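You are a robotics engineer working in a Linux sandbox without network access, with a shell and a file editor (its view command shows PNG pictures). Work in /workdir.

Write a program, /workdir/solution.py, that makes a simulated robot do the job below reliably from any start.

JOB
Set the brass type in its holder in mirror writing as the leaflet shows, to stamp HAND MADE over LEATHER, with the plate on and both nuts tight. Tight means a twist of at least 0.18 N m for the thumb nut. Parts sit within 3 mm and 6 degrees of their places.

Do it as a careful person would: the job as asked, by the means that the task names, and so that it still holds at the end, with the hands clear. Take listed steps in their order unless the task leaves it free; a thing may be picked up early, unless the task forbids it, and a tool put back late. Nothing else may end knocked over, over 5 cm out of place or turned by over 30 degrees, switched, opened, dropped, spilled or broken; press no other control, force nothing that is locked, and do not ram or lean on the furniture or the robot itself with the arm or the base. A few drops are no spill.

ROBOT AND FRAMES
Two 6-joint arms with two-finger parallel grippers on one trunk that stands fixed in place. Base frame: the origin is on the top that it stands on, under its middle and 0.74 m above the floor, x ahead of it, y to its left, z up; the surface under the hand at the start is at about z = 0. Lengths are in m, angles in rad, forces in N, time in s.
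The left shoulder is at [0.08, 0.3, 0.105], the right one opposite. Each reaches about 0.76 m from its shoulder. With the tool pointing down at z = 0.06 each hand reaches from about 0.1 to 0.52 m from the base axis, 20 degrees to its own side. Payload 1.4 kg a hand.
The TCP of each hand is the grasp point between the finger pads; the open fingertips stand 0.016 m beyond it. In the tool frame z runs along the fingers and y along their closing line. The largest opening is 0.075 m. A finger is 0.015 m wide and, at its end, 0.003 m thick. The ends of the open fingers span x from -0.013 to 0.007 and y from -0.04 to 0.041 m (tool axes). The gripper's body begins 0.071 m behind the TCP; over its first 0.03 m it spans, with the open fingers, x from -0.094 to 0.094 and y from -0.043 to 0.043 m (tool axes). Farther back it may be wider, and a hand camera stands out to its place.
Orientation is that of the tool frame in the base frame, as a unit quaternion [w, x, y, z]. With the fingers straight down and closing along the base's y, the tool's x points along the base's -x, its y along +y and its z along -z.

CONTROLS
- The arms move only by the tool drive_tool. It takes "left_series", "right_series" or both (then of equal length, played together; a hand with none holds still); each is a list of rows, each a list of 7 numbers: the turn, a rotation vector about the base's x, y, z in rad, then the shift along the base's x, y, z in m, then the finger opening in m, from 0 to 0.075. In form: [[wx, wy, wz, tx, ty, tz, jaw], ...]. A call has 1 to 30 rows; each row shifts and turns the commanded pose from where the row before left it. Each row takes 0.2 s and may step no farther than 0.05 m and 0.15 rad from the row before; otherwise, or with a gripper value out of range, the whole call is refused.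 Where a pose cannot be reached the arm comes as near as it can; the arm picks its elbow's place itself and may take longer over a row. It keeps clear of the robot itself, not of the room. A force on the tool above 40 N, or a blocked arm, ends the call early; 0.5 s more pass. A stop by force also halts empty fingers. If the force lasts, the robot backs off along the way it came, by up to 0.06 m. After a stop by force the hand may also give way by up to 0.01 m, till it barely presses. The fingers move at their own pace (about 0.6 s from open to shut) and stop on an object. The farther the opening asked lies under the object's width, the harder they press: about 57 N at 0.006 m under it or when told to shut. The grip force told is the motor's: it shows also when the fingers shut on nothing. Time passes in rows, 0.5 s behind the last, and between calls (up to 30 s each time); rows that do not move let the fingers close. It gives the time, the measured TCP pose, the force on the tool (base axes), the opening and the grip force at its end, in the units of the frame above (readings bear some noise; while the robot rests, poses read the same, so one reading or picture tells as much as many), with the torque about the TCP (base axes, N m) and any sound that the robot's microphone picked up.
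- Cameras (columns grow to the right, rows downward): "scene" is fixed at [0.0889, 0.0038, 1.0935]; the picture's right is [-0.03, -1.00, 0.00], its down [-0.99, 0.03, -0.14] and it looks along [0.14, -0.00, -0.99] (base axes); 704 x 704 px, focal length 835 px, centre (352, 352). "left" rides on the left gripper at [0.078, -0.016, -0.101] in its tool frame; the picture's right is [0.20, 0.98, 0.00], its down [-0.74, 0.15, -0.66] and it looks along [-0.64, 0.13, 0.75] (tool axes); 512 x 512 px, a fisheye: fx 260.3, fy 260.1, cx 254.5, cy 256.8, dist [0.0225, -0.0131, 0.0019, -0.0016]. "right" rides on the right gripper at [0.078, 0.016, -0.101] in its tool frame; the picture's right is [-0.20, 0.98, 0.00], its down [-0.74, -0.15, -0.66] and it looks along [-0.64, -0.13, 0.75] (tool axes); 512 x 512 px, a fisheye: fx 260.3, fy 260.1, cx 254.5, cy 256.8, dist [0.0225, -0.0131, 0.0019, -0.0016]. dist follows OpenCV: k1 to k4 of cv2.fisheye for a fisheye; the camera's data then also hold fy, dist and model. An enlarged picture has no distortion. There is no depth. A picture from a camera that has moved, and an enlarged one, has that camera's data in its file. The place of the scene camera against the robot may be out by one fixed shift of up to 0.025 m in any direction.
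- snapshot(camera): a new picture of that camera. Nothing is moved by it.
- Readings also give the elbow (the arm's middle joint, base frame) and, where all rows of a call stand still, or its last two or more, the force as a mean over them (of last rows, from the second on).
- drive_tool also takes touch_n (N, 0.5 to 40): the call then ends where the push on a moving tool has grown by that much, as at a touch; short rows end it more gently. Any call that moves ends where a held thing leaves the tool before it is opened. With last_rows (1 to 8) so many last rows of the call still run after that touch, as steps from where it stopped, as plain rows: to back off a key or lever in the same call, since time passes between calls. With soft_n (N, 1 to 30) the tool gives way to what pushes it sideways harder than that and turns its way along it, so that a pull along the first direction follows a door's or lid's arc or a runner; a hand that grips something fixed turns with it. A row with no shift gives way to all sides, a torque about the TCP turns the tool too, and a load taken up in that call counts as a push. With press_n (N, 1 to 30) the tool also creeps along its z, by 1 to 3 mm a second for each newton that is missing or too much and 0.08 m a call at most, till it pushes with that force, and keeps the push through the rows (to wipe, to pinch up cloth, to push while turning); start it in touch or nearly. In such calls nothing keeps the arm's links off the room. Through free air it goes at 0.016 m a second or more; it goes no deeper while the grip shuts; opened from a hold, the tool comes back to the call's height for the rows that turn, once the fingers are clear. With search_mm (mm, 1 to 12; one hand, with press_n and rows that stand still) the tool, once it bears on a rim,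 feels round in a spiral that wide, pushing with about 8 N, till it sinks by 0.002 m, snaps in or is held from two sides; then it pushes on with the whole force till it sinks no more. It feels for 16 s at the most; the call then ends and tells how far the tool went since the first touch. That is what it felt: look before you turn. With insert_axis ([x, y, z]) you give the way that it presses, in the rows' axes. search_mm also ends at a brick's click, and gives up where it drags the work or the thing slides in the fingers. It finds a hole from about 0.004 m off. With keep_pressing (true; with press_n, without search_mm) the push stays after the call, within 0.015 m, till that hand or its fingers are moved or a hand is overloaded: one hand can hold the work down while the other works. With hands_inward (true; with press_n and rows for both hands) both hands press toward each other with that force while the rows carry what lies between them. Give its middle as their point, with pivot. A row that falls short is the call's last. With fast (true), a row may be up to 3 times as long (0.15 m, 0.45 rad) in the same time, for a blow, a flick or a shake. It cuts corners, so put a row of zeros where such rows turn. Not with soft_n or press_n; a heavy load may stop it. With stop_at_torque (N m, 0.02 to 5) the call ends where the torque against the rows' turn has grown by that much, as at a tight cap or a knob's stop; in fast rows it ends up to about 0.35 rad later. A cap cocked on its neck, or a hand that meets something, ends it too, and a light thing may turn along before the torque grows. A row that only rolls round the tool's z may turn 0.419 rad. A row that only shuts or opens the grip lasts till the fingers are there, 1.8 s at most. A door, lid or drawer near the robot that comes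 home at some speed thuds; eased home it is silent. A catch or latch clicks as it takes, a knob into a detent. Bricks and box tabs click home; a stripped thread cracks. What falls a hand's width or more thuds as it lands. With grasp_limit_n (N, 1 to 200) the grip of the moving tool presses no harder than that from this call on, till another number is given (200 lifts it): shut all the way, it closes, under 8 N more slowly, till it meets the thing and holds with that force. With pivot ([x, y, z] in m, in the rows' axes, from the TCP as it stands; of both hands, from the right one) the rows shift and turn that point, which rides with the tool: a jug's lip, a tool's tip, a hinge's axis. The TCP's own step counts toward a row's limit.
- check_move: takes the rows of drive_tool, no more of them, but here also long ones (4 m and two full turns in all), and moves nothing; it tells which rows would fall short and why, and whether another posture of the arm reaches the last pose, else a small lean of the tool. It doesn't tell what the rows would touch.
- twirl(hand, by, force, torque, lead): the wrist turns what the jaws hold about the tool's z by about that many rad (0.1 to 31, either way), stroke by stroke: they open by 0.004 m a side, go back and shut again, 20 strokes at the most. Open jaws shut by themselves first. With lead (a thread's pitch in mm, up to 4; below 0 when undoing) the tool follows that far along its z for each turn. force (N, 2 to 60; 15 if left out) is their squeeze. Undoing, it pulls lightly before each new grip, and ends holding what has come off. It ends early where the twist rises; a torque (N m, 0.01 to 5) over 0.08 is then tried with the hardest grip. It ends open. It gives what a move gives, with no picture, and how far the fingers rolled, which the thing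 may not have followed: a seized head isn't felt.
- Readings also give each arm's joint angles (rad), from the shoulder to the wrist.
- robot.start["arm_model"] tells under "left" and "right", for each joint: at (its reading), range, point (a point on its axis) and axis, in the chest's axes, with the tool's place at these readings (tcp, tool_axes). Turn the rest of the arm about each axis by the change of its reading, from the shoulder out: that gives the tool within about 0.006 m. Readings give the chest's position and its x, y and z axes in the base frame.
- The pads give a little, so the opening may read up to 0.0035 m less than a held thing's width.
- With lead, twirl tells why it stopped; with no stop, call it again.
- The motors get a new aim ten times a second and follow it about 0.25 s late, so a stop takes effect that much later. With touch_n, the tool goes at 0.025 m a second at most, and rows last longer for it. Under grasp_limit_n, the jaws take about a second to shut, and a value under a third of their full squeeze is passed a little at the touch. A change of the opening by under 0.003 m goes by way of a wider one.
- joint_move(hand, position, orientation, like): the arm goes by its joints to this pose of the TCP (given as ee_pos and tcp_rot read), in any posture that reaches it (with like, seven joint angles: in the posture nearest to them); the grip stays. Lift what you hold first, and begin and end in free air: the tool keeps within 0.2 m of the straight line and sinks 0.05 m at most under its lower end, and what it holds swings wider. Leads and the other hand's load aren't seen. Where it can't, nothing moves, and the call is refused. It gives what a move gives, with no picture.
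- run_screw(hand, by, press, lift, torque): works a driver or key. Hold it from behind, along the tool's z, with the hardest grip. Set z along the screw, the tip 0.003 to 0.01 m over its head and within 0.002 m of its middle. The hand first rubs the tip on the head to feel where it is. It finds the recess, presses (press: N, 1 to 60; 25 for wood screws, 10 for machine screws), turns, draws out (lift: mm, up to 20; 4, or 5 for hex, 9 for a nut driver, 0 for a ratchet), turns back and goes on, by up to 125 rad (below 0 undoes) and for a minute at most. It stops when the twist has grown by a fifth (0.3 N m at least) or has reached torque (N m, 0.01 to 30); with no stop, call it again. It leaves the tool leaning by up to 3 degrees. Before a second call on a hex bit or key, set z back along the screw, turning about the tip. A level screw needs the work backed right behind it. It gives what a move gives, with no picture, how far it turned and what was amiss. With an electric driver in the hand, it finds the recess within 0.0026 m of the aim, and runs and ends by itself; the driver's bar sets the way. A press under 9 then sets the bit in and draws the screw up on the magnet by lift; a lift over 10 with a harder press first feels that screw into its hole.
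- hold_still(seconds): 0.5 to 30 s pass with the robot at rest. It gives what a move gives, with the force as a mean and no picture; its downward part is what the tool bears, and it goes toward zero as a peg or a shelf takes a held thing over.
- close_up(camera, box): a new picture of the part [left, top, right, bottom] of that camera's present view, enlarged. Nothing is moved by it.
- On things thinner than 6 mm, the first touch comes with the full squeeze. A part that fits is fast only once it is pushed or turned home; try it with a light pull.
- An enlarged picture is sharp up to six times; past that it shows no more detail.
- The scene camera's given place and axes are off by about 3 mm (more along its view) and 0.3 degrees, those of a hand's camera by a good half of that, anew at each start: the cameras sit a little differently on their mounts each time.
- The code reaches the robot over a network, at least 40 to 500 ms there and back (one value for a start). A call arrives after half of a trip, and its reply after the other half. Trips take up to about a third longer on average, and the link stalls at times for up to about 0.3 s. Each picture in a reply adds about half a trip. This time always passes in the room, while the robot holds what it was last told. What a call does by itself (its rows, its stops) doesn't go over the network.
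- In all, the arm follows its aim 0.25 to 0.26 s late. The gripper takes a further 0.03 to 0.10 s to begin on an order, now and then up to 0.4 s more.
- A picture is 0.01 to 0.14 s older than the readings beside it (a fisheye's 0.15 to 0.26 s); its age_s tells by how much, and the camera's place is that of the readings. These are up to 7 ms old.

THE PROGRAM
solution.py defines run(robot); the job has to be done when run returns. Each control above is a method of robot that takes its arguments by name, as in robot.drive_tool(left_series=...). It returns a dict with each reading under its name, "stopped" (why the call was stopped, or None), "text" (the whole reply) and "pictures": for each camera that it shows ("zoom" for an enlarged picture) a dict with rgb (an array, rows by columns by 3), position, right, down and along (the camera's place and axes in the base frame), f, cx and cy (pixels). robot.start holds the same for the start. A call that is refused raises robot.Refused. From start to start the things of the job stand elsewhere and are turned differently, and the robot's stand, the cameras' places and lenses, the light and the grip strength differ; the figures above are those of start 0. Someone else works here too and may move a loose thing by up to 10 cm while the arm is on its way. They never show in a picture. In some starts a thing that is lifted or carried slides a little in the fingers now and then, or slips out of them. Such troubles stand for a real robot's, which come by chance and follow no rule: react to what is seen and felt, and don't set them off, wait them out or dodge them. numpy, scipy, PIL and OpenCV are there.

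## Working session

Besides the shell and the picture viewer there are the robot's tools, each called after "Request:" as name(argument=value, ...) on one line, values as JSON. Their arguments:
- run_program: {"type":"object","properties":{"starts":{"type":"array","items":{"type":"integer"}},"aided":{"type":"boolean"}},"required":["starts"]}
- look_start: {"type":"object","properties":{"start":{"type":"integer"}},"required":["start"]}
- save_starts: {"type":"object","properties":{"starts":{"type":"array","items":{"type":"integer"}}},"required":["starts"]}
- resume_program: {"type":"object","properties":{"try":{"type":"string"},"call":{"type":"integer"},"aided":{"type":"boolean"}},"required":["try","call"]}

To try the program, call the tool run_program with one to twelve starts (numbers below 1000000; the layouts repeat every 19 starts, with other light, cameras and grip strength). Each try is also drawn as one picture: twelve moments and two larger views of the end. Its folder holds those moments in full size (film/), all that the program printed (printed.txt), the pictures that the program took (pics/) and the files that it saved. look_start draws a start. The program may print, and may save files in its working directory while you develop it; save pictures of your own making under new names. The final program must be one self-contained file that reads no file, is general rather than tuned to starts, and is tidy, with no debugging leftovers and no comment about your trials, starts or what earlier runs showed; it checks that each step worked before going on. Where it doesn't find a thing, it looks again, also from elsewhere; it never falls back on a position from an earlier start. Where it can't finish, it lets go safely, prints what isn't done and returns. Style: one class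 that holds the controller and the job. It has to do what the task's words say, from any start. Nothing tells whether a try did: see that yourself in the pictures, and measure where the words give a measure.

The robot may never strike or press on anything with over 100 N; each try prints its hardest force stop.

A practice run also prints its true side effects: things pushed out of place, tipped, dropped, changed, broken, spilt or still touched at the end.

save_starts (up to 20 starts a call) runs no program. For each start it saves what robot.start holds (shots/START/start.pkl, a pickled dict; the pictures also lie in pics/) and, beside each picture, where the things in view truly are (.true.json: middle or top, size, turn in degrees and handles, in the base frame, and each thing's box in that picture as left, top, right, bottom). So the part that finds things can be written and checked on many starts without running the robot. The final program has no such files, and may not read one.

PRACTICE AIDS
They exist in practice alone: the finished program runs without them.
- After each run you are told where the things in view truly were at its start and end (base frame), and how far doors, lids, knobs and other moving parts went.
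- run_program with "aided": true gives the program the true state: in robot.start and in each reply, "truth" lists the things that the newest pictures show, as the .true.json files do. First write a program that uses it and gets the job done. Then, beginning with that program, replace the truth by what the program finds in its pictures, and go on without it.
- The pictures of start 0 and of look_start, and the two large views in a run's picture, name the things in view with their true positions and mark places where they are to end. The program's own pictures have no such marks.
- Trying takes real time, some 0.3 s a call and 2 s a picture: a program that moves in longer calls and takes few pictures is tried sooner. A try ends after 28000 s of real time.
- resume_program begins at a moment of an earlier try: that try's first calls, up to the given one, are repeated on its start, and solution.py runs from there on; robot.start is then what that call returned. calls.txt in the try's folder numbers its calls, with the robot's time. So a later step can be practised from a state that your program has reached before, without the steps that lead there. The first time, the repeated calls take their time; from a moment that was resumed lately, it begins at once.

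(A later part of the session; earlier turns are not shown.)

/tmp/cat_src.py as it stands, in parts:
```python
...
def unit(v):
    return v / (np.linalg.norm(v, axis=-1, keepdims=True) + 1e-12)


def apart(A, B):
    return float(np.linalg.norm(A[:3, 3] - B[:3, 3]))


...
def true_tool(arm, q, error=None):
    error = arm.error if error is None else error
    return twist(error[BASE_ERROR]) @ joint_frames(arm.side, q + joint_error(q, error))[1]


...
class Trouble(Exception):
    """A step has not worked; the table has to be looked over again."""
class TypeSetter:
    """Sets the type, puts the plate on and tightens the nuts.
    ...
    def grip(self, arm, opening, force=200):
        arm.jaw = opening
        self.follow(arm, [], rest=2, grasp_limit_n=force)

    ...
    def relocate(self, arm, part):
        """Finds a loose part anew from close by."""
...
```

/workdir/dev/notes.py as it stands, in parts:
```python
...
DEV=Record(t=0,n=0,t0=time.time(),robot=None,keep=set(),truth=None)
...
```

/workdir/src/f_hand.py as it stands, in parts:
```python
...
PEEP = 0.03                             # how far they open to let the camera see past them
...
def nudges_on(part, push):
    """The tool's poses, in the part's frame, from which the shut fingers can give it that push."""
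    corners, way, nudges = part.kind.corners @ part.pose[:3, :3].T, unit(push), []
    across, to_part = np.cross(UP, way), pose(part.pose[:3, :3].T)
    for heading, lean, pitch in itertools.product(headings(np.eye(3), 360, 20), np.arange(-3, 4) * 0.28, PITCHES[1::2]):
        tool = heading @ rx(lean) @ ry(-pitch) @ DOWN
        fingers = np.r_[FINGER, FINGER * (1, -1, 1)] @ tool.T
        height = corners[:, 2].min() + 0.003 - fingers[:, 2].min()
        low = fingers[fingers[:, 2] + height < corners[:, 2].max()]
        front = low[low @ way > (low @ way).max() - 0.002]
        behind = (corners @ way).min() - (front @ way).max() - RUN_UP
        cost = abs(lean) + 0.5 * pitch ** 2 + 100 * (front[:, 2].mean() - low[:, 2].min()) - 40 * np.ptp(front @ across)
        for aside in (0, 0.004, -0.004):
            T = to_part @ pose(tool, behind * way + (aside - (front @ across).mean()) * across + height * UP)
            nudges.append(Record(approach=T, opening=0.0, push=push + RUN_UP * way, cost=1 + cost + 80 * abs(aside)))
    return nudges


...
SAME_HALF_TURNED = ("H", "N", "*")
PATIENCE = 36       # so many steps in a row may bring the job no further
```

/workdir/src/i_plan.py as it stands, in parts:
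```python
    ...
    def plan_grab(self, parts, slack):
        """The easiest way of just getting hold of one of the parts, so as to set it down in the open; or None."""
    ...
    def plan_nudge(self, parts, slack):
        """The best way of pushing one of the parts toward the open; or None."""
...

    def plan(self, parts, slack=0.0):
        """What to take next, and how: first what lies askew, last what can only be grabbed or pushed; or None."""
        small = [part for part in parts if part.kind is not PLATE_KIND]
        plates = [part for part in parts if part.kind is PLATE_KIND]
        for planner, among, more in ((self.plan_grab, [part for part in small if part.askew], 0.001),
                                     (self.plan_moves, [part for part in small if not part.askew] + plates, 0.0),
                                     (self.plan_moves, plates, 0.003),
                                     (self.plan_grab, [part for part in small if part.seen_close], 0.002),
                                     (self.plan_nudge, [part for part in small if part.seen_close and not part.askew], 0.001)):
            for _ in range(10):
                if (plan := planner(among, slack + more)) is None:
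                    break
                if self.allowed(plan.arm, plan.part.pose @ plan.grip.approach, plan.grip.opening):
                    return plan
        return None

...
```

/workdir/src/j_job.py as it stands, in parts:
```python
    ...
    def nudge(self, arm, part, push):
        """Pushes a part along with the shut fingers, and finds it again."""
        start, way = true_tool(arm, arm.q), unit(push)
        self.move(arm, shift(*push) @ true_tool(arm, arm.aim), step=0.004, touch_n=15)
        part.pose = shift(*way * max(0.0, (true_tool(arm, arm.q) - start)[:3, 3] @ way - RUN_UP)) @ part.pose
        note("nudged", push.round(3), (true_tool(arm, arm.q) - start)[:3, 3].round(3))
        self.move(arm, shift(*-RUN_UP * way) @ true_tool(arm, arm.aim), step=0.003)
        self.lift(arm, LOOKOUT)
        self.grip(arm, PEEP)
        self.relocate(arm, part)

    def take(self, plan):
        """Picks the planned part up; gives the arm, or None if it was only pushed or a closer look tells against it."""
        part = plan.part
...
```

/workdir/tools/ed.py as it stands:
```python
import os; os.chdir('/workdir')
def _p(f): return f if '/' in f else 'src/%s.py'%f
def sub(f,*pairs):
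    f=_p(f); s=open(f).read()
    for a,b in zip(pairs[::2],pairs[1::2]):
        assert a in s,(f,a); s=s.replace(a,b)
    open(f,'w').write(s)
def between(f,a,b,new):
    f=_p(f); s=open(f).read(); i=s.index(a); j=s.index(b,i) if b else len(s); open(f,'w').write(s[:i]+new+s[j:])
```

```bash
cd /workdir && cat src/h_look.py
```

```text
    # ------------------------------------------------------------ looking

    def picture(self, name, lens, points=None, rim=0):
        """A camera's whole view, or the part of it round the points, short of its rim, enlarged."""
        if points is None:
            return view_of(self.robot.snapshot(camera=name)["pictures"][name])
        uv = pixels(lens, points).clip(rim, lens.size - rim)
        half = max(np.ptp(uv, axis=0).max() / 2, lens.size[0] / 12 + 1)
        middle = ((uv.max(0) + uv.min(0)) / 2).clip(rim + half, lens.size - rim - half)
        corners = [int(b) for b in (*(middle - half), *(middle + half))]
        return view_of(self.robot.close_up(camera=name, box=corners)["pictures"]["zoom"])

    def look(self, arm, points=None):
        """A picture from the hand, with the fingers as all that blocks it."""
        view = self.picture(arm.name, changed(arm.lens, pose=true_camera(arm, arm.q)), points, rim=70)
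        arm.q = joint_angles(arm.side, view.read @ inv(arm.mount))
        view.pose, view.tool = true_camera(arm, arm.q), true_tool(arm, arm.q)
        view.blockers = finger_solids(view.tool, arm.held.width if arm.held and arm.jaw == 0 else arm.width)
        return view

    def among(self, view, middle, half, without=None):
        """The view with what is known round the middle.

        Its blockers stand before that place and its decoys look like a part. Of the type that is set,
        it has points on the faces that plainly show their letter, and the other faces.
        """
        probes = middle + box_corners(*[np.linspace(-half, half, 5)] * 3)
        solids = placed(np.eye(4), self.solids(without), -0.0005)
        near = [s for s in solids if hidden(placed(np.eye(4), [s], half / 4), probes, view.pose[:3, 3]).any()]
        decoys = outlines_of([part for part in self.parts if part is not without], 0.002) + placed(self.leaflet, LEAFLET.solids)
        decoys += placed(self.holder, self.mounted(plate=False), 0.002) + placed(np.eye(4), view.blockers, 0.002)
        faces, plain = [], np.zeros((0, 3))
        for pocket in self.filled:
            T = self.holder @ PIECE_SEATS[pocket]
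            if in_view(view, pixels(view, T[:3, 3])) and likenesses(view, T, [POCKETS[pocket]], 0.002)[0] > 0.78:
                plain = np.r_[plain, apply(T, at_height(rectangle((0.003, 0.003)), PIECE_FACE))]
            else:
                faces += placed(T, [LETTER_FIELD])
        return changed(view, blockers=view.blockers + placed(np.eye(4), near, -0.001), decoys=decoys, faces=faces,
                       plain=plain, ground=[FLOOR] + solids + placed(self.slab, BARS))

    def dressed_holder(self):
        """The holder's edges, with those of what has been put on it."""
        lines = [apply(PIECE_SEATS[pocket], loop(o, PIECE_FACE)) for pocket in self.filled for o in OUTLINES[POCKETS[pocket]]]
        lines += [apply(PLATE_SEAT, loop(o, z)) for o in PLATE_OUTLINES for z in (0, -PLATE_THICKNESS) if self.plate_on]
        solids = [s for pocket in self.filled for s in placed(PIECE_SEATS[pocket], PIECES[None].solids, 0.0012)]
        solids += placed(PLATE_SEAT, PLATE.solids) * self.plate_on
        solids += [s for stud in self.nuts_on for s in placed(NUT_SEATS[stud], [NUT_KIND.box], 0.002)]
        return with_edges(HOLDER, lines, 0.003, solids)

    def orient_holder(self, sightings):
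        """Turns the empty holder's pose round if the gap shows in the other row."""
        votes = sum(way * refine([view], MIDDLE_POCKET, T @ half, spread(1e-4, 0.01), 0).share
                    for view, T in sightings for way, half in ((1, np.eye(4)), (-1, HALF_TURN)))
        note("holder votes %.2f of %d" % (votes, len(sightings)))
        if votes < 0 and not self.filled:
            self.holder = self.holder @ HALF_TURN

    def scene_views(self):
        """The scene camera's whole view and enlarged tiles of the table; the first time, finds the fixed things."""
        whole = self.picture("scene", None)
        whole.pose = self.scene_shift @ whole.read
        first = self.leaflet is None
        if first:
            earlier = changed(view_of(self.robot.start["pictures"]["scene"]), pose=whole.pose)      # the arms hid other things
            fit = find_slab([whole, earlier])
            if fit.share < 0.5:
                raise Trouble("the slab is not found")
            self.slab = fit.pose
        tiles, half = [], np.array([0.15, 0.12])
        for middle in box_corners((-0.19, 0.09), np.linspace(-0.44, 0.44, 5), (0,))[:, :2] + self.slab[:2, 3]:
            corners = box_corners(*zip(middle - half - 0.015, middle + half + 0.015), (0, 0.03))
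            if in_view(whole, pixels(whole, box_corners(*np.linspace(middle - half, middle + half, 5).T, (0,)))).any():
                tiles.append(changed(self.picture("scene", whole, corners), low=middle - half, high=middle + half))
        if first:
            slab = refine(tiles, SLAB, self.slab, spread(0.01, (0.2, 0.2, 2)), 0.002).pose
            self.scene_shift = shift(z=SLAB_TOP - slab[2, 3]) @ self.scene_shift
            self.slab = levelled(pose(slab[:3, :3], (*slab[:2, 3], SLAB_TOP)))
        for view in [whole, *tiles]:
            view.pose = self.scene_shift @ view.read
        if first:
            fit = find_leaflet([whole, changed(earlier, pose=whole.pose)], self.slab)
            if fit.share < 0.4:
                raise Trouble("the leaflet is not found")
            self.leaflet = fit.pose
        for view in [whole, *tiles]:
            view.blockers = placed(self.leaflet, LEAFLET.solids, 0.002) + placed(self.slab, SLAB.solids, -0.002) \
                + self.stands()[:-1] + [s for arm in self.arms for s in arm_solids(arm)]
        return whole, tiles

    def find_holder(self, whole, tiles):
        """Looks for the holder in a whole view and its enlarged tiles; tells whether its place is known."""
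        shape, fits = self.dressed_holder(), []
        if self.holder is not None and still_there(tiles, shape, self.holder):
            return True
        for fit in find_long_part(whole, tiles, shape, self.slab, 360 if self.filled else 180):
            T = bedded(whole, self.slab, fit.pose)
            fits.append(changed(refine(fit.views, shape, T, spread((0.01, 0.01, 0.003), (0.7, 0.7, 2)), 0.0015),
                                views=fit.views))
        fit = best_of(fits)
        note("holder", [round(f.share, 2) for f in fits])
        if fit.share < (0.7 if self.holder_sure else 0.52):
            return self.holder_sure
        before = self.holder
        self.holder = self.holder_bed = bedded(whole, self.slab, fit.pose)
        if before is not None and apart(before, self.holder) < 0.01 and before[:3, 0] @ self.holder[:3, 0] < -0.99:
            self.holder = self.holder @ HALF_TURN
        elif before is None or apart(before, self.holder) >= 0.01:
            self.orient_holder([(view, fit.pose) for view in fit.views])
        return True

    def overviews(self):
        """Each half of the slab as a hand's camera shows it from high up."""
        for arm in self.arms:
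            self.calibrate(arm)
            for q in self.viewpoints(arm, apply(self.slab, (-0.12 * arm.side, 0, 0.08)), 0.06)[:1]:
                self.park(but=arm)
                self.travel(arm, q, WIDE_OPEN)
                view = self.look(arm)
                shot("overview", view, [(SLAB, self.slab)])
                yield changed(view, blockers=view.blockers + placed(self.leaflet, LEAFLET.solids, 0.006))

    def survey(self):
        """Looks the whole table over: with the scene camera, and with the hands' for what that does not show."""
        self.park()
        whole, tiles = self.scene_views()
        if not self.plate_on and not (self.plate and still_there(tiles, PLATE, self.plate.pose)):
            self.plate = find_plate(whole, tiles, self.slab, self.doubted, 0.8 if self.plate else 0.62) or self.plate
        loose_plate = [self.plate] if self.plate and not self.plate_on else []
        on_top = outlines_of([plate for plate in loose_plate if plate.askew], 0.001)
        masked = [changed(view, blockers=view.blockers + on_top) for view in [whole, *tiles]]
        if not self.find_holder(masked[0], masked[1:]) and not any(self.find_holder(view, [view]) for view in self.overviews()):
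            raise Trouble("the holder is not found")
        self.holder_sure = True
        for view in tiles:
            view.blockers += placed(self.holder, HOLDER.solids[:1] + self.mounted(), 0.001) + outlines_of(loose_plate, 0.001)
        self.take_stock(tiles)
        for arm in self.arms:
            self.calibrate(arm)
        for view in self.overviews() if self.plate is None else ():
            if plate := find_plate(view, [view], self.slab, self.doubted, 0.62):
                self.plate = plate
                break
        self.proofread()
        self.sweep(tiles)

    def take_stock(self, views):
        """Lists the loose parts anew: those that these views show, and the known ones that they cannot rule out."""
        found = [part for part in small_parts(views, self.slab) if not near_any(part.pose, self.doubted)]
        before, self.parts = self.parts, []
        self.admit(part for part in before
                   if part.askew or part.seen_close and any(apart(part.pose, other.pose) < 0.012 for other in found))
        self.admit(found)
        self.admit(part for part in before if self.lacking(part.kind) > 0
                   and (part.seen_close or not any(shows(view, part.pose[None, :3, 3])[0] for view in views)))
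        stock = [*SPARES, *(letter for pocket, letter in POCKETS.items() if pocket not in self.filled)]
        letters = [part.letter for part in self.parts]
        for part in self.parts:
            if not part.seen_close and letters.count(part.letter) > stock.count(part.letter):
                part.letter = None
        note("survey", [k.name for k in self.missing()], [(p.letter or p.kind.name, p.pose[:3, 3].round(3).tolist()) for p in self.parts])

    def admit(self, parts):
        """Adds to the loose parts those that are new, and for which there is room where they seem to lie."""
        for part in parts:
            if all(apart(part.pose, other.pose) > 0.014 for other in self.parts) \
                    and (part.askew or distance(self.solids() + placed(self.slab, BARS), part.pose[:3, 3]) > 0.002):
                self.parts.append(part)

    def lacking(self, kind):
        """How many parts of this kind are not accounted for."""
        loose = len(POCKETS) + len(SPARES) - len(self.filled) if kind is PIECE_KIND else len(STUDS) - len(self.nuts_on)
        return loose - sum(part.kind is kind for part in self.parts)

    def missing(self):
        return [kind for kind in (PIECE_KIND, NUT_KIND) if self.lacking(kind) > 0]

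    def forget(self, part):
        self.parts = [other for other in self.parts if other is not part]

    def lose(self, part, near):
        """Strikes a part off the known ones, to be looked for near that place first."""
        if part is self.plate:
            self.plate, self.type_checked = None, False
        else:
            self.forget(part)
            self.lost.append(near)

    def viewpoints(self, arm, point, margin):
        """Joint readings at which the hand's camera looks down on the point, the steepest first."""
        room, found = self.obstacles(arm), []
        angles = np.arange(8) * np.pi / 4 + min(1.0, 5 * self.unrest) * self.random.random()
        for lean, heading, roll in itertools.product((0.15, 0.45, 0.75), angles, angles):
            R = rz(heading) @ ry(lean) @ DOWN @ rz(roll)
            q = readings_for(arm, pose(R, point + R @ (0.035, 0, -0.14)))
            if leeway(q) > 0.15 and elbow_room(arm, q) > 0.02 and self.clearance(arm, q, WIDE_OPEN, room) > margin:
                eye = true_camera(arm, q)[:3, 3]
                if (steep := unit(eye - point)[2]) > 0.6 and not hidden(self.solids(), point[None] + 0.02 * UP, eye)[0]:
                    found.append((steep, q))
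        return [q for _, q in sorted(found, key=lambda f: -f[0])]

    def landmarks(self):
        """The things whose places are known well enough to calibrate an arm by, each with the points on it to look at."""
        if self.holder is None:
            marks = [Record(shape=SLAB, pose=self.slab, cov=spread(0.001, 0.15), spots=(-0.25, 0.25))]
        else:
            tilt = 0.1 if self.holder[2, 2] > 0.9999 else 0.5
            marks = [Record(shape=self.dressed_holder(), pose=self.holder, spots=(0, -0.08, 0.08),
                            cov=spread((0.001, 0.001, 0.0005), (tilt, tilt, 0.2)))]
        if self.plate and not self.plate.askew:
            marks.append(Record(shape=PLATE, pose=self.plate.pose, cov=spread((0.0015, 0.0015, 0.0007), 0.25), spots=(0, -0.08, 0.08)))
        return marks

    def calibrate(self, arm):
        """Finds how far the arm truly is from its readings, unless that has been done with the holder as a landmark."""
        if arm.calibrated:
            return
        marks = self.landmarks()
        places = [apply(mark.pose, (x, 0, 0)) for mark in marks for x in mark.spots]
        options = [q for place in places for q in self.viewpoints(arm, place, 0.045)]
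        views, sightings, agree = [], [], []

        def sighted(view, *doubt):
            found = []
            for k, mark in enumerate(marks):
                view.pose = true_camera(arm, view.q)
                fit = find_near(view, mark.shape, mark.pose, *doubt)
                note("cal", arm.name, k, "share %.2f" % fit.share, getattr(fit, "count", 0), (twist_of(inv(mark.pose) @ fit.pose) * MMDEG).round(1) if fit.share else "")
                if fit.share > 0.65 and fit.count > min(150, len(mark.shape.points) / 3):
                    found.append((view.q, k, changed(fit, pose=inv(view.pose) @ fit.pose, view=view)))
            return found

        self.park(but=arm)
        while options and len(views) < 12 and len({id(q) for (q, _, _), good in zip(sightings, agree) if good}) < 6:
            self.travel(arm, max(options, key=lambda q: min(np.linalg.norm((q - view.q) * (2, 2, 2, 1, 1, 0.7))
                                                            for view in views)) if views else options[0], WIDE_OPEN)
            views.append(changed(self.look(arm), q=arm.q))
            views[-1].blockers += placed(self.leaflet, LEAFLET.solids) + self.stands()[:-1]
            shot("cal", views[-1], [])
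            sightings += sighted(views[-1], *((0.018, 3.5, 200) if sum(agree) < 6 else (0.008, 2, 80)))
            agree = solve_arm(arm, marks, sightings)
        sightings = [sighting for view in views for sighting in sighted(view, 0.003, 0.7, 10)]
        agree = solve_arm(arm, marks, sightings)
        note("calibrated", np.array(agree, int), (arm.error * 1000).round(0))
        if len({id(q) for (q, _, _), good in zip(sightings, agree) if good}) < 4:
            arm.error, arm.from_world = np.zeros_like(arm.error), np.eye(4)
< truncated lines 248-289 >
... point[1]):
            if options := self.viewpoints(arm, point, 0.025):
                self.park(but=arm)
                self.travel(arm, options[int(slant * len(options))], WIDE_OPEN)
                return arm
        return None

    def look_round(self, middle, half, slant=0.0):
        """A hand's view of the square of the table round the middle, or None."""
        if arm := self.go_and_face(middle, slant + min(self.unrest, 0.6) * self.random.random()):
            view = self.look(arm, middle + at_height(ring(1.06 * half), 0.01))
            return changed(view, middle=middle, low=middle[:2] - half, high=middle[:2] + half)
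        return None

    def add_parts(self, view, parts):
        """Admits the parts that a hand's view shows; tells whether any was new."""
        known = len(self.parts)
        self.admit(changed(part, seen_close=True) for part in parts)
        note("sweep", view.middle.round(3), [(p.letter or p.kind.name, p.askew, p.pose[:3, 3].round(3).tolist()) for p in self.parts[known:]])
        shot("sweep", view, [(p.kind.shape, p.pose) for p in self.parts[known:]])
        return len(self.parts) > known

    def add_strays(self, view, kind):
        """Adds the parts of this kind that a hand's view shows askew, or on top of something."""
        for _ in range(3):
            strays = [part for part in stray_parts(self.among(view, view.middle, 0.1), kind)
                      if self.lacking(kind) > 0 or not near_any(part.pose, self.doubted)]
            if not self.add_parts(view, strays) or self.lacking(kind) <= 0:
                break

    def holder_in(self, view, tries):
        """The holder's fit in a hand's view, starting from where it was last seen, as high and as tilted as it rests."""
        T = pose(swing(self.holder[:3, 2], self.holder_bed[:3, 2]) @ self.holder[:3, :3],
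                 (*self.holder[:2, 3], self.holder_bed[2, 3]))
        return find_near(view, self.dressed_holder(), T, 0.003, 0.7, tries)

    def refit_holder(self, view, place):
        """Measures the holder anew, if it is near the place and shows well."""
        if beyond(self.holder, HOLDER_HALF, place) < 0.05:
            fit = self.holder_in(view, 20)
            self.holder = fit.pose if fit.share > 0.6 and fit.count > 100 else self.holder

    def refit_small(self, arm, part):
        """A close view of a piece or a nut, and the part's fit in it: at rest, unless it shows better askew."""
        middle = part.pose[:3, 3]
        view = self.look(arm, middle + box_corners(*[(-1, 1)] * 3) * (0.034 if part.askew else 0.024))
        if part.askew:
            self.refit_holder(view, middle)
        view = self.among(view, middle, 0.03, part)
        fit = part_at(view, part.kind, middle, self.slab, 0.016, FROM_HAND)
        if part.askew or fit.score < 0.68:
            eye = part.seen_from if part.askew else view.pose[:3, 3]
            tipped = part_askew(view, part.kind, eye, middle, 0.008 if part.askew else 0.012)
            if tipped.worth:
                fit = max(fit, part_at(view, part.kind, tipped.pose[:3, 3], self.slab, 0.004, FROM_HAND), key=lambda fit: fit.score)
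            room = fit.score > 0 and distance(view.ground, fit.pose[:3, 3]) > 0.002
            note("tipped %.2f %.0f" % (tipped.score, tipped.worth), "rest %.2f %.0f" % (fit.score, room and worth_of(view, part.kind, fit)))
            part.askew, part.seen_from = not room or tipped.worth > 1.15 * max(0.0, worth_of(view, part.kind, fit)), eye
            fit = tipped if part.askew else fit
        return view, fit

    def relocate(self, arm, part):
        """Finds a loose part anew from close by."""
        kind, before, middle = part.kind, part.pose, part.pose[:3, 3]
        if kind is PLATE_KIND:
            fit = find_near(view := self.look(arm), PLATE, before, *((0.012, 4, 160) if part.askew else (0.006, 1.5, 40)))
            fit.score, fit.letter = fit.share, None
            part.askew = not (fit.share and on_bars(fit.pose, self.slab))
        else:
            view, fit = self.refit_small(arm, part)
        note("relocate", part.letter, getattr(fit, "letter", 0), "score %.2f" % fit.score, (twist_of(inv(before) @ fit.pose) * MMDEG).round(1) if fit.score > 0 else "", "ASKEW" * bool(part.askew))
        shot("rel", view, [(PIECES[fit.letter] if kind is PIECE_KIND else kind.shape, fit.pose)] if fit.score > 0 else [])
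        if fit.score < kind.least_score:
            self.lose(part, middle)
            self.doubted.append(middle)
            raise Trouble(f"a {kind.name} is not where it was")
        part.pose, part.seen_close = same_way_up(before, fit.pose) if kind is NUT_KIND else fit.pose, True
        if part.letter and not fit.letter and angle(before[:3, 2], fit.pose[:3, 2]) < 0.5:
            part.pose = fit.pose @ (HALF_TURN if before[:3, 1] @ fit.pose[:3, 1] < 0 else np.eye(4))
        else:
            part.letter = fit.letter
        if kind is not PLATE_KIND and not part.askew:
            lowest = apply(part.pose, kind.corners)[:, 2].min()
            above = lowest - min((0.0, SLAB_TOP), key=lambda floor: abs(lowest - floor))
            part.pose = pose(part.pose[:3, :3], along_ray(view, part.pose[:3, 3], part.pose[2, 3] - above))
            note("above %.1f" % (above * 1000), "moved", ((part.pose - before)[:3, 3] * 1000).round(1))

    def look_closer(self, parts):
        """Measures one of the parts from close by, for want of a way to take any of them."""
        for part in parts:
            if not part.seen_close and (arm := self.go_and_face(part.pose[:3, 3], 0.1 + 0.5 * self.random.random())):
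                return self.relocate(arm, part)
        for part in parts:
            self.lose(part, part.pose[:3, 3])
            self.doubted += [] if part.seen_close or part.letter else [part.pose[:3, 3]]
        raise Trouble("no part that is needed is found within reach")

    def fit_held(self, arm, view):
        """Measures how the part sits in the fingers, unless it still shows where it was measured."""
        held, kind = arm.held, arm.held.part.kind
        shape, upright, pad = shape_of(held.part), pose(DOWN), shift(*DOWN @ PAD)
        near, T = in_frame(view, upright @ inv(view.tool)), upright @ held.pose
        if held.share:
            fit = refine([near], shape, T, spread(0.00008, 0.2), 0)
            note("same %.2f of %.2f" % (fit.share, held.share), (twist_of(inv(T) @ fit.pose) * MMDEG).round(2))
            if fit.share > held.share - 0.13:
                return
        cell, doubt = max(0.0004, pixel_size(near, T[:3, 3])), sighted_spread(near, T, 0.003, 0.0002, 0.3)
        fit = best_of(refine([near], shape, B, doubt, 0.0008, T) for _, B in [(0, T), *search(near, shape, [T], 0.004, cell, 1)])
        note("held near %.2f" % fit.share)
        if fit.share < 0.82:
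            poses = [shift(z=dz) @ pad @ pose(ry(a)) @ inv(pad) @ T for dz in (0, -0.003, 0.003, -0.007)
                     for a in np.radians(np.arange(-45, 46, 3 if kind is PLATE_KIND else 5))]
            slid = [refine([near], shape, B, upright_spread(B, (0.003, 0.002, 0.003), (1, 4, 1)), 0.0012)
                    for _, B in search(near, shape, poses, 0.012, cell, 8)]
            fit = max([fit, *slid], key=lambda other: (other.share - 0.06 * (other is not fit)) * other.count ** 0.25)
        note("held share %.2f n %d" % (fit.share, fit.count), (twist_of(inv(held.pose) @ inv(upright) @ fit.pose) * MMDEG).round(2), "y %.2f" % (1000 * fit.pose[1, 3]))
        if fit.share < 0.5:
            shot("heldbad", view, [(shape, view.tool @ held.pose)])
            raise Trouble(f"the {kind.name} is not seen in the fingers")
        held.pose, held.share = inv(upright) @ fit.pose, fit.share

    def inspect(self, arm):
        """Measures the held part in a picture of its own, and gives that."""
        part, T = arm.held.part, true_tool(arm, arm.q) @ arm.held.pose
        view = self.look(arm, None if part.kind is PLATE_KIND else T[:3, 3] + box_corners(*[(-0.02, 0.02)] * 3))
        self.fit_held(arm, view)
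        shot("held", view, [(shape_of(part), view.tool @ arm.held.pose)])
        return view

    @staticmethod
    def read_held(arm, view):
        """Reads the held piece's letter, if its face shows."""
        part, T = arm.held.part, view.tool @ arm.held.pose
        if part.kind is PIECE_KIND and T[:3, 2] @ unit(view.pose[:3, 3] - T[:3, 3]) > 0.35:
            likeness, letter, turned = (guesses := read_letter(view, T))[0]
            note("held letter", part.letter, letter, "%.2f" % likeness)
            if legible(guesses) and abs(turned[:3, 0] @ T[:3, 0]) > 0.9:
                kept = letter in SAME_HALF_TURNED
                part.letter, arm.held.pose = letter, arm.held.pose if kept else inv(view.tool) @ turned

    def fit_holder(self, view):
        fit = self.holder_in(view, 8)
        note("holder share %.2f" % fit.share, getattr(fit, "count", 0), (twist_of(inv(self.holder) @ fit.pose) * MMDEG).round(2) if fit.share else "")
        self.holder_sure = fit.share >= (0.4 if self.plate_on else 0.5)
        if not self.holder_sure:
            shot("holderbad", view, [(self.dressed_holder(), self.holder)])
            raise Trouble("the holder is not where it was")
        self.holder = fit.pose

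    def sight(self, arm, seat):
        """Measures the held part and the holder in one picture; gives the part's pose over its seat."""
        held, part = arm.held, arm.held.part
        middle = (true_tool(arm, arm.q) @ held.pose)[:3, 3]
        points = np.r_[middle + box_corners(*[(-0.016, 0.016)] * 3),
                       apply(self.holder, seat[:3, 3] * (1, 1, 0) + at_height(ring(0.08 if part.kind is NUT_KIND else 0.042), 0))]
        view = self.look(arm, None if part.kind is PLATE_KIND else points)
        self.fit_held(arm, view if part.kind is PLATE_KIND else self.among(view, middle, 0.02, part))
        T = view.tool @ held.pose
        self.fit_holder(changed(view, blockers=view.blockers + placed(T, part.kind.shape.solids, 0.0007)))
        shot("sight", view, [(shape_of(part), T), (self.dressed_holder(), self.holder)])
        return inv(self.holder @ seat) @ view.tool @ held.fix @ held.pose

    def is_home(self, view, pocket, believed):
        """Whether the right piece is home in the pocket, as far as the view tells against what is believed."""
        T, letter = self.holder @ PIECE_SEATS[pocket], POCKETS[pocket]
        on_top = outlines_of([part for part in self.parts if apart(part.pose, T) > 0.006], 0)
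        face = apply(T, box_corners(*[np.linspace(-0.006, 0.006, 4)] * 2, (PIECE_FACE,)))
        if hidden(on_top, face, view.pose[:3, 3]).mean() > 0.2:
            return believed
        others = [s for other in self.filled - {pocket} for s in placed(PIECE_SEATS[other], PIECES[None].solids)]
        among = changed(view, blockers=view.blockers + on_top + placed(self.holder, others + HOLDER.solids))
        fit = refine([among], PIECES[letter], T, spread((0.002, 0.002, 0.0001), 1), 0.001)
        off, guesses = twist_of(inv(T) @ fit.pose), read_letter(view, fit.pose)
        likeness = max(value for value, same, B in guesses if same == letter and B[:3, 0] @ T[:3, 0] > 0.9)
        in_place = fit.share > 0.55 and abs(off[:3]).max() < 0.0028 and np.linalg.norm(off[3:]) < 0.08
        note(*(["seated", letter, believed, "share %.2f" % fit.share, (off * MMDEG).round(2), "%.2f" % likeness, guesses[0][1], "%.2f" % guesses[0][0]] if believed or fit.share > 0.4 else ["empty", letter]))
        if believed:
            return in_place and not (legible(guesses) and guesses[0][0] > likeness + 0.06)
        return in_place and fit.share > 0.7 and legible(guesses) and guesses[0][0] < likeness + 0.02

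    def check_pockets(self, view, pockets):
        """Notes which of these pockets have their piece home in them; tells whether all that had still have."""
        before = set(self.filled)
        for pocket in pockets:
            seat = self.holder @ PIECE_SEATS[pocket]
            if self.is_home(view, pocket, pocket in self.filled):
                self.filled.add(pocket)
                self.parts = [part for part in self.parts if apart(part.pose, seat) > 0.008]
            elif pocket in self.filled:
                shot("seatedbad", view, [(PIECES[POCKETS[pocket]], seat)])
                self.filled.remove(pocket)
                self.lost.append(seat[:3, 3])
        shot("seated", view, [(self.dressed_holder(), self.holder)])
        return self.filled >= before

    def proofread(self):
        """Looks the holder over, a third at a time, if its type may have been upset and the plate is out of the way."""
        if self.type_checked or self.plate is None or self.plate.askew:
            return
        for x in (-0.057, 0, 0.057):
            if view := self.look_round(apply(self.holder, (x, 0, 0.005)), 0.055, slant=0.2):
                self.fit_holder(view)
                if len(self.filled) < len(POCKETS):
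                    self.add_strays(view, PIECE_KIND)
                if not self.check_pockets(view, [pocket for pocket in POCKETS if abs(pocket[0] - x) < 0.02]):
                    self.add_strays(view, PIECE_KIND)
        self.type_checked = True

    def check_plate(self, arm):
        """Makes sure with the hand's camera that the plate lies flat on the holder."""
        view = self.look(arm)
        self.fit_holder(changed(view, blockers=view.blockers + placed(self.holder @ PLATE_SEAT, PLATE.solids, 0.001)))
        view.blockers += placed(self.holder, self.mounted() + HOLDER.solids)
        fit = find_near(view, PLATE, self.holder @ PLATE_SEAT, 0.002, 0.7, 10)
        corners = apply(inv(self.holder @ PLATE_SEAT) @ fit.pose, PLATE_KIND.corners) if fit.share > 0.5 else np.inf
        note("plate share %.2f" % fit.share, fit.share and (twist_of(inv(self.holder @ PLATE_SEAT) @ fit.pose) * MMDEG).round(2))
        shot("plate", view, [(PLATE, fit.pose)] if fit.share else [])
        if abs(corners - PLATE_KIND.corners).max() > 0.005:
            raise Trouble("the plate is not flat on the holder")
        self.plate_on = True

    def nut_height(self, arm, stud):
        """How high the nut on this stud stands over the plate."""
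        view = self.look(arm, apply(self.holder, at_height(ring(0.06, centre=stud), 0.005)))
        self.fit_holder(view)
        seat = self.holder @ NUT_SEATS[stud]
        fit = best_of(refine([view], NUT, seat @ shift(z=z), spread((0.0007, 0.0007, 0.002), 1), 0.001)
                      for z in np.arange(0, 0.009, 0.0015))
        note("nut share %.2f" % fit.share, (twist_of(inv(seat) @ fit.pose) * MMDEG).round(2))
        shot("nut", view, [(NUT, fit.pose), (self.dressed_holder(), self.holder)])
        if fit.share < 0.5:
            del self.nuts_on[stud]
            self.lost.append(seat[:3, 3])
            raise Trouble("a nut is not on its stud")
        return (inv(seat) @ fit.pose)[2, 3]
```

```bash
cd /workdir && cat /tmp/f3.py /tmp/hd.py; cat dev/notes.py; cat tools/lg2.sh; ls runs | tail -30
```

```text
exec(open('/tmp/hd.py').read().split("if __name__")[0])
for run,n in (('034_start210',960),('034_start223',750)):
  job=job_at(run,n); job.unrest=0
  for part in job.wanted():
    print(part.letter,part.kind.name,part.pose[:3,3],[(round(g,3),p.round(3)) for g,p in job.ways_out(part)])
    t=time.time(); p=job.plan_nudge([part],0.001)
    if p: T=part.pose@p.grip.approach; q=readings_for(p.arm,T); print('  ',p.arm.name,'cost %.2f'%p.cost,tool_note(T),apply(T,(0,0,FINGERTIP)),p.grip.push,'own %.3f'%elbow_room(p.arm,q),q.round(2),'%.1fs'%(time.time()-t))
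    else: print('  none %.1fs'%(time.time()-t))
exec(open('/workdir/tools/lib.py').read())
KINDS={k.name:k for k in (PIECE_KIND,NUT_KIND,PLATE_KIND)}
def unpack(d): return d and Record(**{'askew':False,'seen_close':False,**d,'kind':KINDS[d['kind']]})
def job_at(run,n):
    fs=sorted(glob.glob(f'/workdir/runs/{run}/state*.pkl')); f=[f for f in fs if int(f[-8:-4])<=n][-1]
    d=pickle.load(open(f,'rb')); job=TypeSetter.__new__(TypeSetter); vars(job).update(d); job.arms=[Record(**a) for a in d['arms']]
    job.parts=[unpack(p) for p in d['parts']]; job.plate=unpack(d['plate']); job.random=np.random.default_rng(0)
    if 'holder_bed' not in d: job.holder_bed=pickle.load(open(fs[0],'rb'))['holder']
    return job
def desc(job,T):
    B=job.holder_bed; return 'z %.1f tilt %s'%((T[2,3]-B[2,3])*1000,np.degrees(B[:3,:3].T@T[:3,2])[:2].round(1))
if __name__=='__main__':
  for run in sys.argv[1:]:
    for f in sorted(glob.glob(f'/workdir/runs/{run}/v*_nut.pkl'))[:14]:
        n=int(f.split('/v')[-1][:4]); job=job_at(run,n); v,Ts=loadv(f); job.holder=Ts[1]
        fit=job.holder_in(v,8); d=(inv(Ts[1]@NUT_SEATS[STUDS[0]])@Ts[0])[:3,3]; stud=min(STUDS,key=lambda s:apart(Ts[1]@NUT_SEATS[s],Ts[0]))
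        print(run,n,'old',desc(job,Ts[1]),'| new',desc(job,fit.pose),'share %.2f'%fit.share,'seat moved',((fit.pose@NUT_SEATS[stud]-Ts[1]@NUT_SEATS[stud])[:3,3]*1000).round(1))


# ---- dev only
cv2.setNumThreads(1)
import time, os, pickle, traceback
MMDEG=np.array([1e3]*3+[180/np.pi]*3)
DEV=Record(t=0,n=0,t0=time.time(),robot=None,keep=set(),truth=None)
np.set_printoptions(suppress=True,linewidth=200)
def note(*a):
    with open('log.txt','a') as f: print('%d %.0f/%.0f/%.0f'%(DEV.n,DEV.t,time.time()-DEV.t0,time.process_time()),*a,file=f)
def tool_note(T): return 'pitch %.0f side %.0f head %.0f'%(np.degrees(math.atan2(-T[2,0],-T[2,2])),np.degrees(math.asin(T[2,1])),np.degrees(math.atan2(T[1,0],T[0,0])))
def shot(name,view,items):
    im=cv2.resize(np.ascontiguousarray(view.rgb[:,:,::-1]),None,fx=1.5,fy=1.5,interpolation=cv2.INTER_CUBIC)
    for (shape,T),col in zip(items,itertools.cycle([(0,0,255),(0,255,0)])):
        P=seen_edges(view,shape,T)[0]
        for p in (pixels(view,apply(T,P))+.5)*1.5-.5 if len(P) else (): cv2.circle(im,tuple(np.round(p*8).astype(int)),9,col,-1,cv2.LINE_AA,3)
    cv2.imwrite('s%04d_%s.jpg'%(DEV.n,name),im,[1,85])
    if name in DEV.keep or name.endswith('bad'): pickle.dump(({k:v for k,v in vars(view).items() if k!='smooth'},[T for _,T in items]),open('v%04d_%s.pkl'%(DEV.n,name),'wb'))
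class Spy:
    def __init__(s,r): s.r=r; s.start=r.start; s.Refused=r.Refused
    def __getattr__(s,k):
        def f(**kw):
            r=getattr(s.r,k)(**kw); DEV.n+=1; DEV.t=r.get('time_s',DEV.t); DEV.last=r
            with open('raw.pkl','ab') as fh: pickle.dump((DEV.n,k,kw,{a:b for a,b in r.items() if a not in('pictures','truth')}),fh)
            return r
        return f
def run(robot):
    if 'BLOB' in globals():
        job=TypeSetter.__new__(TypeSetter); job.robot=Spy(robot); job.arms=[Record(held=None),Record(held=None)]; job.random=np.random.default_rng(0); job.doubted=[]; job.shunned=[]; job.lost=[]; job.barred=[]; job.likely=None; job.holder_sure=job.type_checked=True; job.last_trouble=None; restore(job,BLOB)
    else: job=TypeSetter(Spy(robot))
    try: main(job)
    except Exception: note(traceback.format_exc()); print('CRASH',traceback.format_exc()[-600:])
def main(job):
    if 'BLOB' in globals(): job.swing_aside=lambda:None; job.survey=lambda:job.__dict__.pop('survey')
    job.run()
def said(r): return ' | '.join(l for l in r['text'].split('\n') if not l.startswith(('left_','right_','time_s','chest')))[:500]
KINDS={k.name:k for k in (PIECE_KIND,NUT_KIND,PLATE_KIND)}
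def pack(p): return p and {**{k:v for k,v in vars(p).items() if k!='view'},'kind':p.kind.name}
def unpack(d): return d and Record(**{'askew':False,'seen_close':False,**d,'kind':KINDS[d['kind']]})
def dump(job):
    d={k:v for k,v in vars(job).items() if k not in('robot','arms','parts','plate','random','swing_aside','survey')}
    d.update(parts=[pack(p) for p in job.parts],plate=pack(job.plate),arms=[{**vars(a),'held':None,'lens':changed(a.lens,rgb=None,smooth=None)} for a in job.arms],n=DEV.n)
    pickle.dump(d,open('state%04d.pkl'%DEV.n,'wb'))
def restore(job,blob):
    import base64
    d=pickle.loads(base64.b64decode(blob)); DEV.n=d.pop('n')
    for a,x in zip(job.arms,d.pop('arms')): vars(a).update(x)
    vars(job).update(d); job.parts=[unpack(p) for p in d['parts']]; job.plate=unpack(d['plate'])
    if job.plate and hasattr(job.plate,'on_bars'): job.plate.askew=not vars(job.plate).pop('on_bars')
_step=TypeSetter.step
def step(self): dump(self); _step(self)
TypeSetter.step=step
#!/bin/sh
# lg2.sh RUN a b [width]: short log
awk -v a=$2 -v b=$3 '$1>=a && $1<=b' /workdir/runs/$1/log.txt | grep -vE "^[0-9]+ [0-9/]+ (same|travel|holder share|held near|above|width|cal |over|held letter|down off|held share|seated|eased|seat |stroke (True|False)|nut share|check |holder votes|corners|home in|set down|empty)" | sed -E 's#^([0-9]+) ([0-9]+)/([0-9]+)/([0-9]+)#\1 \4#; s/(calibrated \[[^]]*\]).*/\1/; s/(survey \[[^]]*\]).*/\1/; s/joints allow.*\] \[/[/; s/ +/ /g' | cut -c1-${4:-120}
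032_start54
032_start58
032_start60
032_start64
032_start70
032_start71
032_start72
033_start2
033_start32
033_start34
033_start64
033_start70
033_start71
033_start72
034_start209
034_start210
034_start211
034_start212
034_start214
034_start216
034_start221
034_start222
034_start223
034_start224
034_start225
034_start227
035_start209
035_start210
035_start216
035_start223
```

```bash
cd /workdir && grep -A4 "moves 0" runs/03[2345]_*/log.txt | grep -E "moves 0|TROUBLE|width" | sed -E 's#runs/##; s#/log.txt##; s#[0-9]+/[0-9]+/[0-9]+##' | cut -c1-150 | head -120; sed -n 245,292p src/h_look.py
```

```text
032_start107:205  take nut right moves 0 cost 1.06 [ 0.305 -0.073  0.043] tool pitch 14 side -0 head -112
032_start58:184  take nut right moves 0 cost 2.31 [ 0.161 -0.009  0.005] tool pitch 29 side -0 head -9
032_start58:189  take nut right moves 0 cost 2.29 [ 0.157 -0.013  0.005] tool pitch 29 side 0 head -129
032_start70:261  take nut right moves 0 cost 0.81 [ 0.22  -0.357  0.016] tool pitch 0 side -0 head 90
032_start70:269  take nut right moves 0 cost 0.59 [ 0.22  -0.358  0.013] tool pitch 0 side 0 head 90
032_start72:170  take nut left moves 0 cost 1.06 [0.452 0.144 0.012] tool pitch 14 side 0 head 176
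032_start72:221  take nut left moves 0 cost 1.04 [0.214 0.064 0.02 ] tool pitch 0 side 0 head 32
032_start72:292  take nut right moves 0 cost 1.93 [ 0.147 -0.083  0.032] tool pitch 29 side 0 head -154
033_start34:199  take nut left moves 0 cost 1.21 [0.426 0.145 0.013] tool pitch 14 side 0 head -176
033_start64:484  take nut right moves 0 cost 0.76 [ 0.322 -0.092  0.058] tool pitch 14 side -0 head -70
033_start64-486  TROUBLE a nut is not where it was
033_start71:115  take nut right moves 0 cost 1.03 [0.359 0.05  0.021] tool pitch 14 side -0 head -106
033_start71:119  take nut right moves 0 cost 0.94 [0.359 0.051 0.021] tool pitch 14 side 0 head -108
033_start72:106  take nut left moves 0 cost 1.52 [0.453 0.144 0.011] tool pitch 14 side 0 head -174
033_start72:277  take nut right moves 0 cost 1.44 [ 0.296 -0.237  0.022] tool pitch -0 side -0 head -113
034_start210:918  take nut left moves 0 cost 5.35 [0.182 0.33  0.005] tool pitch 0 side -32 head 173
034_start210:944  take nut left moves 0 cost 5.92 [0.181 0.329 0.005] tool pitch -0 side 32 head -20
034_start210:948  take nut left moves 0 cost 4.71 [0.179 0.328 0.005] tool pitch 14 side -17 head 160
034_start210:954  take nut left moves 0 cost 6.62 [0.185 0.327 0.005] tool pitch 14 side -32 head 178
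034_start212:507  take A left moves 0 cost 4.26 [ 0.15  -0.301  0.025] tool pitch 14 side -32 head 170
034_start212:581  take piece left moves 0 cost 2.01 [ 0.211 -0.17   0.043] tool pitch 29 side -0 head 118
034_start212:586  take piece right moves 0 cost 2.77 [ 0.216 -0.182  0.037] tool pitch -0 side 0 head -72
034_start212:590  take piece right moves 0 cost 2.11 [ 0.213 -0.173  0.038] tool pitch -0 side -0 head -52
034_start212:615  take piece left moves 0 cost 2.07 [ 0.224 -0.171  0.044] tool pitch -24 side -0 head -0
034_start222:854  take nut right moves 0 cost 2.61 [0.237 0.046 0.01 ] tool pitch 14 side -0 head -148
034_start222:875  take nut left moves 0 cost 2.75 [0.238 0.046 0.012] tool pitch 0 side -0 head -165
034_start222:925  take nut left moves 0 cost 2.25 [0.234 0.061 0.011] tool pitch -24 side 0 head -177
034_start223:297  take * left moves 0 cost 0.66 [0.101 0.139 0.013] tool pitch -0 side 0 head -170
034_start223:587  take A right moves 0 cost 3.88 [0.129 0.252 0.013] tool pitch 0 side 32 head 174
034_start223:653  take A left moves 0 cost 4.91 [0.131 0.253 0.013] tool pitch -24 side 17 head -149
034_start223-655  TROUBLE the hand did not get where it was sent
034_start224:784  take nut left moves 0 cost 0.90 [0.434 0.152 0.013] tool pitch 14 side 0 head 176
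034_start227:308  take piece right moves 0 cost 1.07 [ 0.322 -0.17   0.06 ] tool pitch -0 side -0 head 100
034_start227:337  take piece right moves 0 cost 1.33 [ 0.297 -0.136  0.063] tool pitch 29 side 0 head -90
034_start227:363  take H right moves 0 cost 1.00 [ 0.328 -0.174  0.058] tool pitch -0 side 0 head -92
034_start227:402  take piece right moves 0 cost 1.70 [ 0.288 -0.128  0.051] tool pitch -0 side 0 head -94
034_start227:429  take piece right moves 0 cost 1.85 [ 0.325 -0.215  0.05 ] tool pitch -0 side 0 head -178
034_start227:432  take piece right moves 0 cost 1.80 [ 0.326 -0.169  0.051] tool pitch -24 side 0 head 88
035_start210:199  take nut left moves 0 cost 4.82 [0.183 0.33  0.005] tool pitch -0 side 32 head -100
035_start210:205  take nut left moves 0 cost 3.93 [0.179 0.334 0.005] tool pitch 14 side -17 head 162
035_start223:104  take piece right moves 0 cost 4.31 [0.152 0.285 0.008] tool pitch -0 side 32 head -167
035_start223:138  take piece left moves 0 cost 4.93 [0.152 0.285 0.008] tool pitch -24 side 32 head -94
035_start223:142  take piece left moves 0 cost 4.52 [0.148 0.278 0.008] tool pitch -0 side 32 head -92
        note("calibrated", np.array(agree, int), (arm.error * 1000).round(0))
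        if len({id(q) for (q, _, _), good in zip(sightings, agree) if good}) < 4:
            arm.error, arm.from_world = np.zeros_like(arm.error), np.eye(4)
            raise Trouble(f"the {arm.name} arm is not calibrated")
        if self.holder is not None:
            self.orient_holder([(fit.view, fit.view.pose @ fit.pose) for _, k, fit in sightings if k == 0])
            arm.calibrated = True

    def chances(self, views, cells, covered_cells):
        """How likely a missing part is at each cell: most where one was lost, and where these views show nothing."""
        free = (distance(self.stands() + placed(self.leaflet, LEAFLET.solids), cells) > 0.005) & (cells[:, 0] > 0.0)
        unseen = np.where(np.any([shows(view, cells) for view in views], axis=0) | covered_cells, 0.01, 1.0)
        usual = np.exp(-np.maximum(beyond(self.slab, SLAB_HALF, cells) - 0.05, 0) / 0.03)
        likely = usual * unseen if self.likely is None else np.maximum(self.likely, 0.01 * usual * np.sqrt(unseen))
        while self.lost:
            away = np.linalg.norm((cells - self.lost.pop())[:, :2], axis=1)
            likely += 5 * np.exp(-away / 0.04) + unseen * np.exp(-away / 0.12)
        return likely * free

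    def sweep(self, views):
        """Looks with the hands' cameras, at the likeliest places first, till nothing is missing."""
        cells = apply(self.slab, box_corners(np.arange(-0.5, 0.51, 0.025), np.arange(-0.3, 0.23, 0.025), (0,)))
        cells[:, 2] = floor_under(self.slab, cells) + 0.008
        under = distance(self.solids(), cells) < 0.003
        cells[under, 2] = 0.04
        self.likely = self.chances(views, cells, under)
        near = np.linalg.norm(cells[:, None, :2] - cells[:, :2], axis=2)
        for _ in range(24):
            self.likely *= bool(self.missing())
            worth = (near < 0.06) @ self.likely
            if not self.missing() or worth.max() < 1.5 and self.wanted():
                break
            current = next((arm.side for arm in self.arms if not arm.parked), 0)
            k = np.argmax(worth * np.where(cells[:, 1] * current < -0.08, 0.4, 1))
            self.likely *= np.interp(near[k], (0.03, 0.06, 0.08), (0.1, 0.4, 1))
            if view := self.look_round(cells[k], 0.09):
                self.refit_holder(view, cells[k])
                self.add_parts(view, small_parts([self.among(view, cells[k], 0.1)], self.slab))
                for kind in self.missing():
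                    self.add_strays(view, kind)
                self.likely[shows(self.among(view, cells[k], 0.1), cells)] *= 0.03

    def go_and_face(self, point, slant):
        """Brings a hand's camera over the point, by slant (0 to 1) less steeply than it can be; gives the arm, or None."""
        for arm in sorted(self.arms, key=lambda arm: 0.12 * arm.parked - arm.side * point[1]):
            if options := self.viewpoints(arm, point, 0.025):
                self.park(but=arm)
                self.travel(arm, options[int(slant * len(options))], WIDE_OPEN)
```

```bash
cd /workdir && python3 - <<'E'
import sys; sys.path.insert(0,'/workdir/tools')
from ed import *
sub('i_plan','''    def plan(self, parts, slack=0.0):
''','''    def plan_rescue(self, parts, slack):
        """The easier way of bringing one of the parts into the open: a grab or, if it lies flat, a push; or None."""
        plans = self.plan_grab(parts, slack + 0.001), self.plan_nudge([part for part in parts if not part.askew], slack)
        return min(filter(None, plans), key=lambda plan: plan.cost, default=None)

    def plan(self, parts, slack=0.0):
''','''                                     (self.plan_grab, [part for part in small if part.seen_close], 0.002),
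                                     (self.plan_nudge, [part for part in small if part.seen_close and not part.askew], 0.001)):
''','''                                     (self.plan_rescue, [part for part in small if part.seen_close], 0.001)):
''')
sub('f_hand','cost=1 + cost + 80 * abs(aside)))','cost=cost - 0.5 + 80 * abs(aside)))','PATIENCE = 36 ','PATIENCE = 30 ')
sub('j_job','''        start, way = true_tool(arm, arm.q), unit(push)
''','''        start, way, before = true_tool(arm, arm.q), unit(push), part.pose
''','''        self.grip(arm, PEEP)
        self.relocate(arm, part)
''','''        self.grip(arm, PEEP)
        self.relocate(arm, part)
        if apart(before, part.pose) < 0.005:
            raise Trouble(f"a {part.kind.name} was not pushed along")
''')
E
cat > dev/full.py <<'E'
DEV.keep={'held','rel','nut','plate','sweep','blocked'}
_att=TypeSetter.attempt
def attempt(s,*a):
    if time.time()-DEV.t0>5700: raise RuntimeError('wall clock')
    return _att(s,*a)
TypeSetter.attempt=attempt
E
grep -nE "take nut|over |pushed|TROUBLE|stopped|nut share|firm|holder share" runs/035_start216/log.txt | awk -F: '$1>0' | sed -n '/take nut/,$p' | cut -c1-140 | head -70
```

```text
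130:92 218/350/54 take nut right moves 1 cost 0.76 [ 0.384 -0.091  0.017] tool pitch 0 side -0 head -60
143:102 237/387/55 holder share 0.77 483 [-0.24 -0.19 -1.47 -1.23  0.83  0.04]
145:104 240/394/55 holder share 0.83 450 [-0.32  0.48  0.72  1.5  -0.5   0.17]
146:104 240/394/55 over [ 0.95 -0.24 12.73  1.73  0.1  -0.47] miss 0.87
148:106 243/404/55 holder share 0.84 476 [ 0.75 -1.36 -2.   -1.3  -0.17 -0.06]
149:106 243/404/55 pushed [ 1.04 -0.21  8.29  0.45 -0.61 -0.02]
151:108 246/421/56 holder share 0.84 537 [-8.57  1.62  0.35 -0.22 -0.15 -0.92]
152:108 246/421/56 over [ 1.91 -1.64 11.82 -0.12 -2.53  1.45] miss 2.80
156:110 249/437/56 holder share 0.82 497 [-3.59  0.42  0.19  0.75  0.49 -0.62]
157:110 249/437/56 over [ 0.71  0.83  6.96 -0.65 -1.05  0.6 ] miss 1.20
161:112 253/450/57 holder share 0.84 512 [-4.41  1.7   0.41 -1.01  0.14 -0.34]
162:112 253/450/57 over [ 0.73  0.53  7.54 -1.13 -1.74  0.73] miss 1.13
164:114 255/459/57 holder share 0.81 474 [-0.42  1.47  1.76  2.35 -0.07  0.17]
165:114 255/459/57 pushed [ 0.04  0.71  5.98  0.73 -0.6   0.54]
169:119 262/474/57 holder share 0.89 370 [-0.34  0.79 -0.76 -0.75  0.59 -0.12]
170:119 262/474/57 nut share 0.80 [-0.23 -1.09  4.95  0.59  0.01  0.03]
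186:179 399/742/58 holder share 0.89 379 [-0.33  1.04  0.26 -0.05 -0.03  0.41]
187:179 399/742/58 nut share 0.78 [-0.2  -1.1   2.96  1.    0.02 -0.03]
203:239 535/977/59 holder share 0.89 387 [-0.52  0.55  0.12 -0.02 -0.06  0.53]
204:239 535/977/59 nut share 0.77 [-0.25 -0.81  1.84  1.27  0.27 -0.05]
219:298 669/1200/59 holder share 0.89 385 [-0.54  0.19 -0.09  0.01 -0.    0.09]
220:298 669/1200/59 nut share 0.70 [-0.18 -0.67  0.16  1.4   0.16  0.14]
226:321 722/1322/60 stopped stopped in row 4 (right hand): the torque grew by the amount asked; the commanded pose is now the measured one [
228:325 727/1331/60 holder share 0.86 404 [-0.16 -0.22  0.07 -0.    0.05  0.11]
229:325 727/1331/60 nut share 0.76 [-0.29 -0.71 -0.53  1.15  0.44  0.01]
230:349 760/1417/60 firm True [0.1  0.1  0.08 0.14 0.18 0.21 0.29 0.2  0.34 0.33 0.27 0.37 0.28 0.19 0.2  0.12 0.12 0.19 0.2  0.33 0.44 0.38
231:353 764/1427/60 holder share 0.76 356 [-0.34  0.6   0.44 -0.08 -0.23 -0.1 ]
232:353 764/1428/60 nut share 0.72 [-0.13 -0.63 -0.47  1.71 -0.51  0.04]
```

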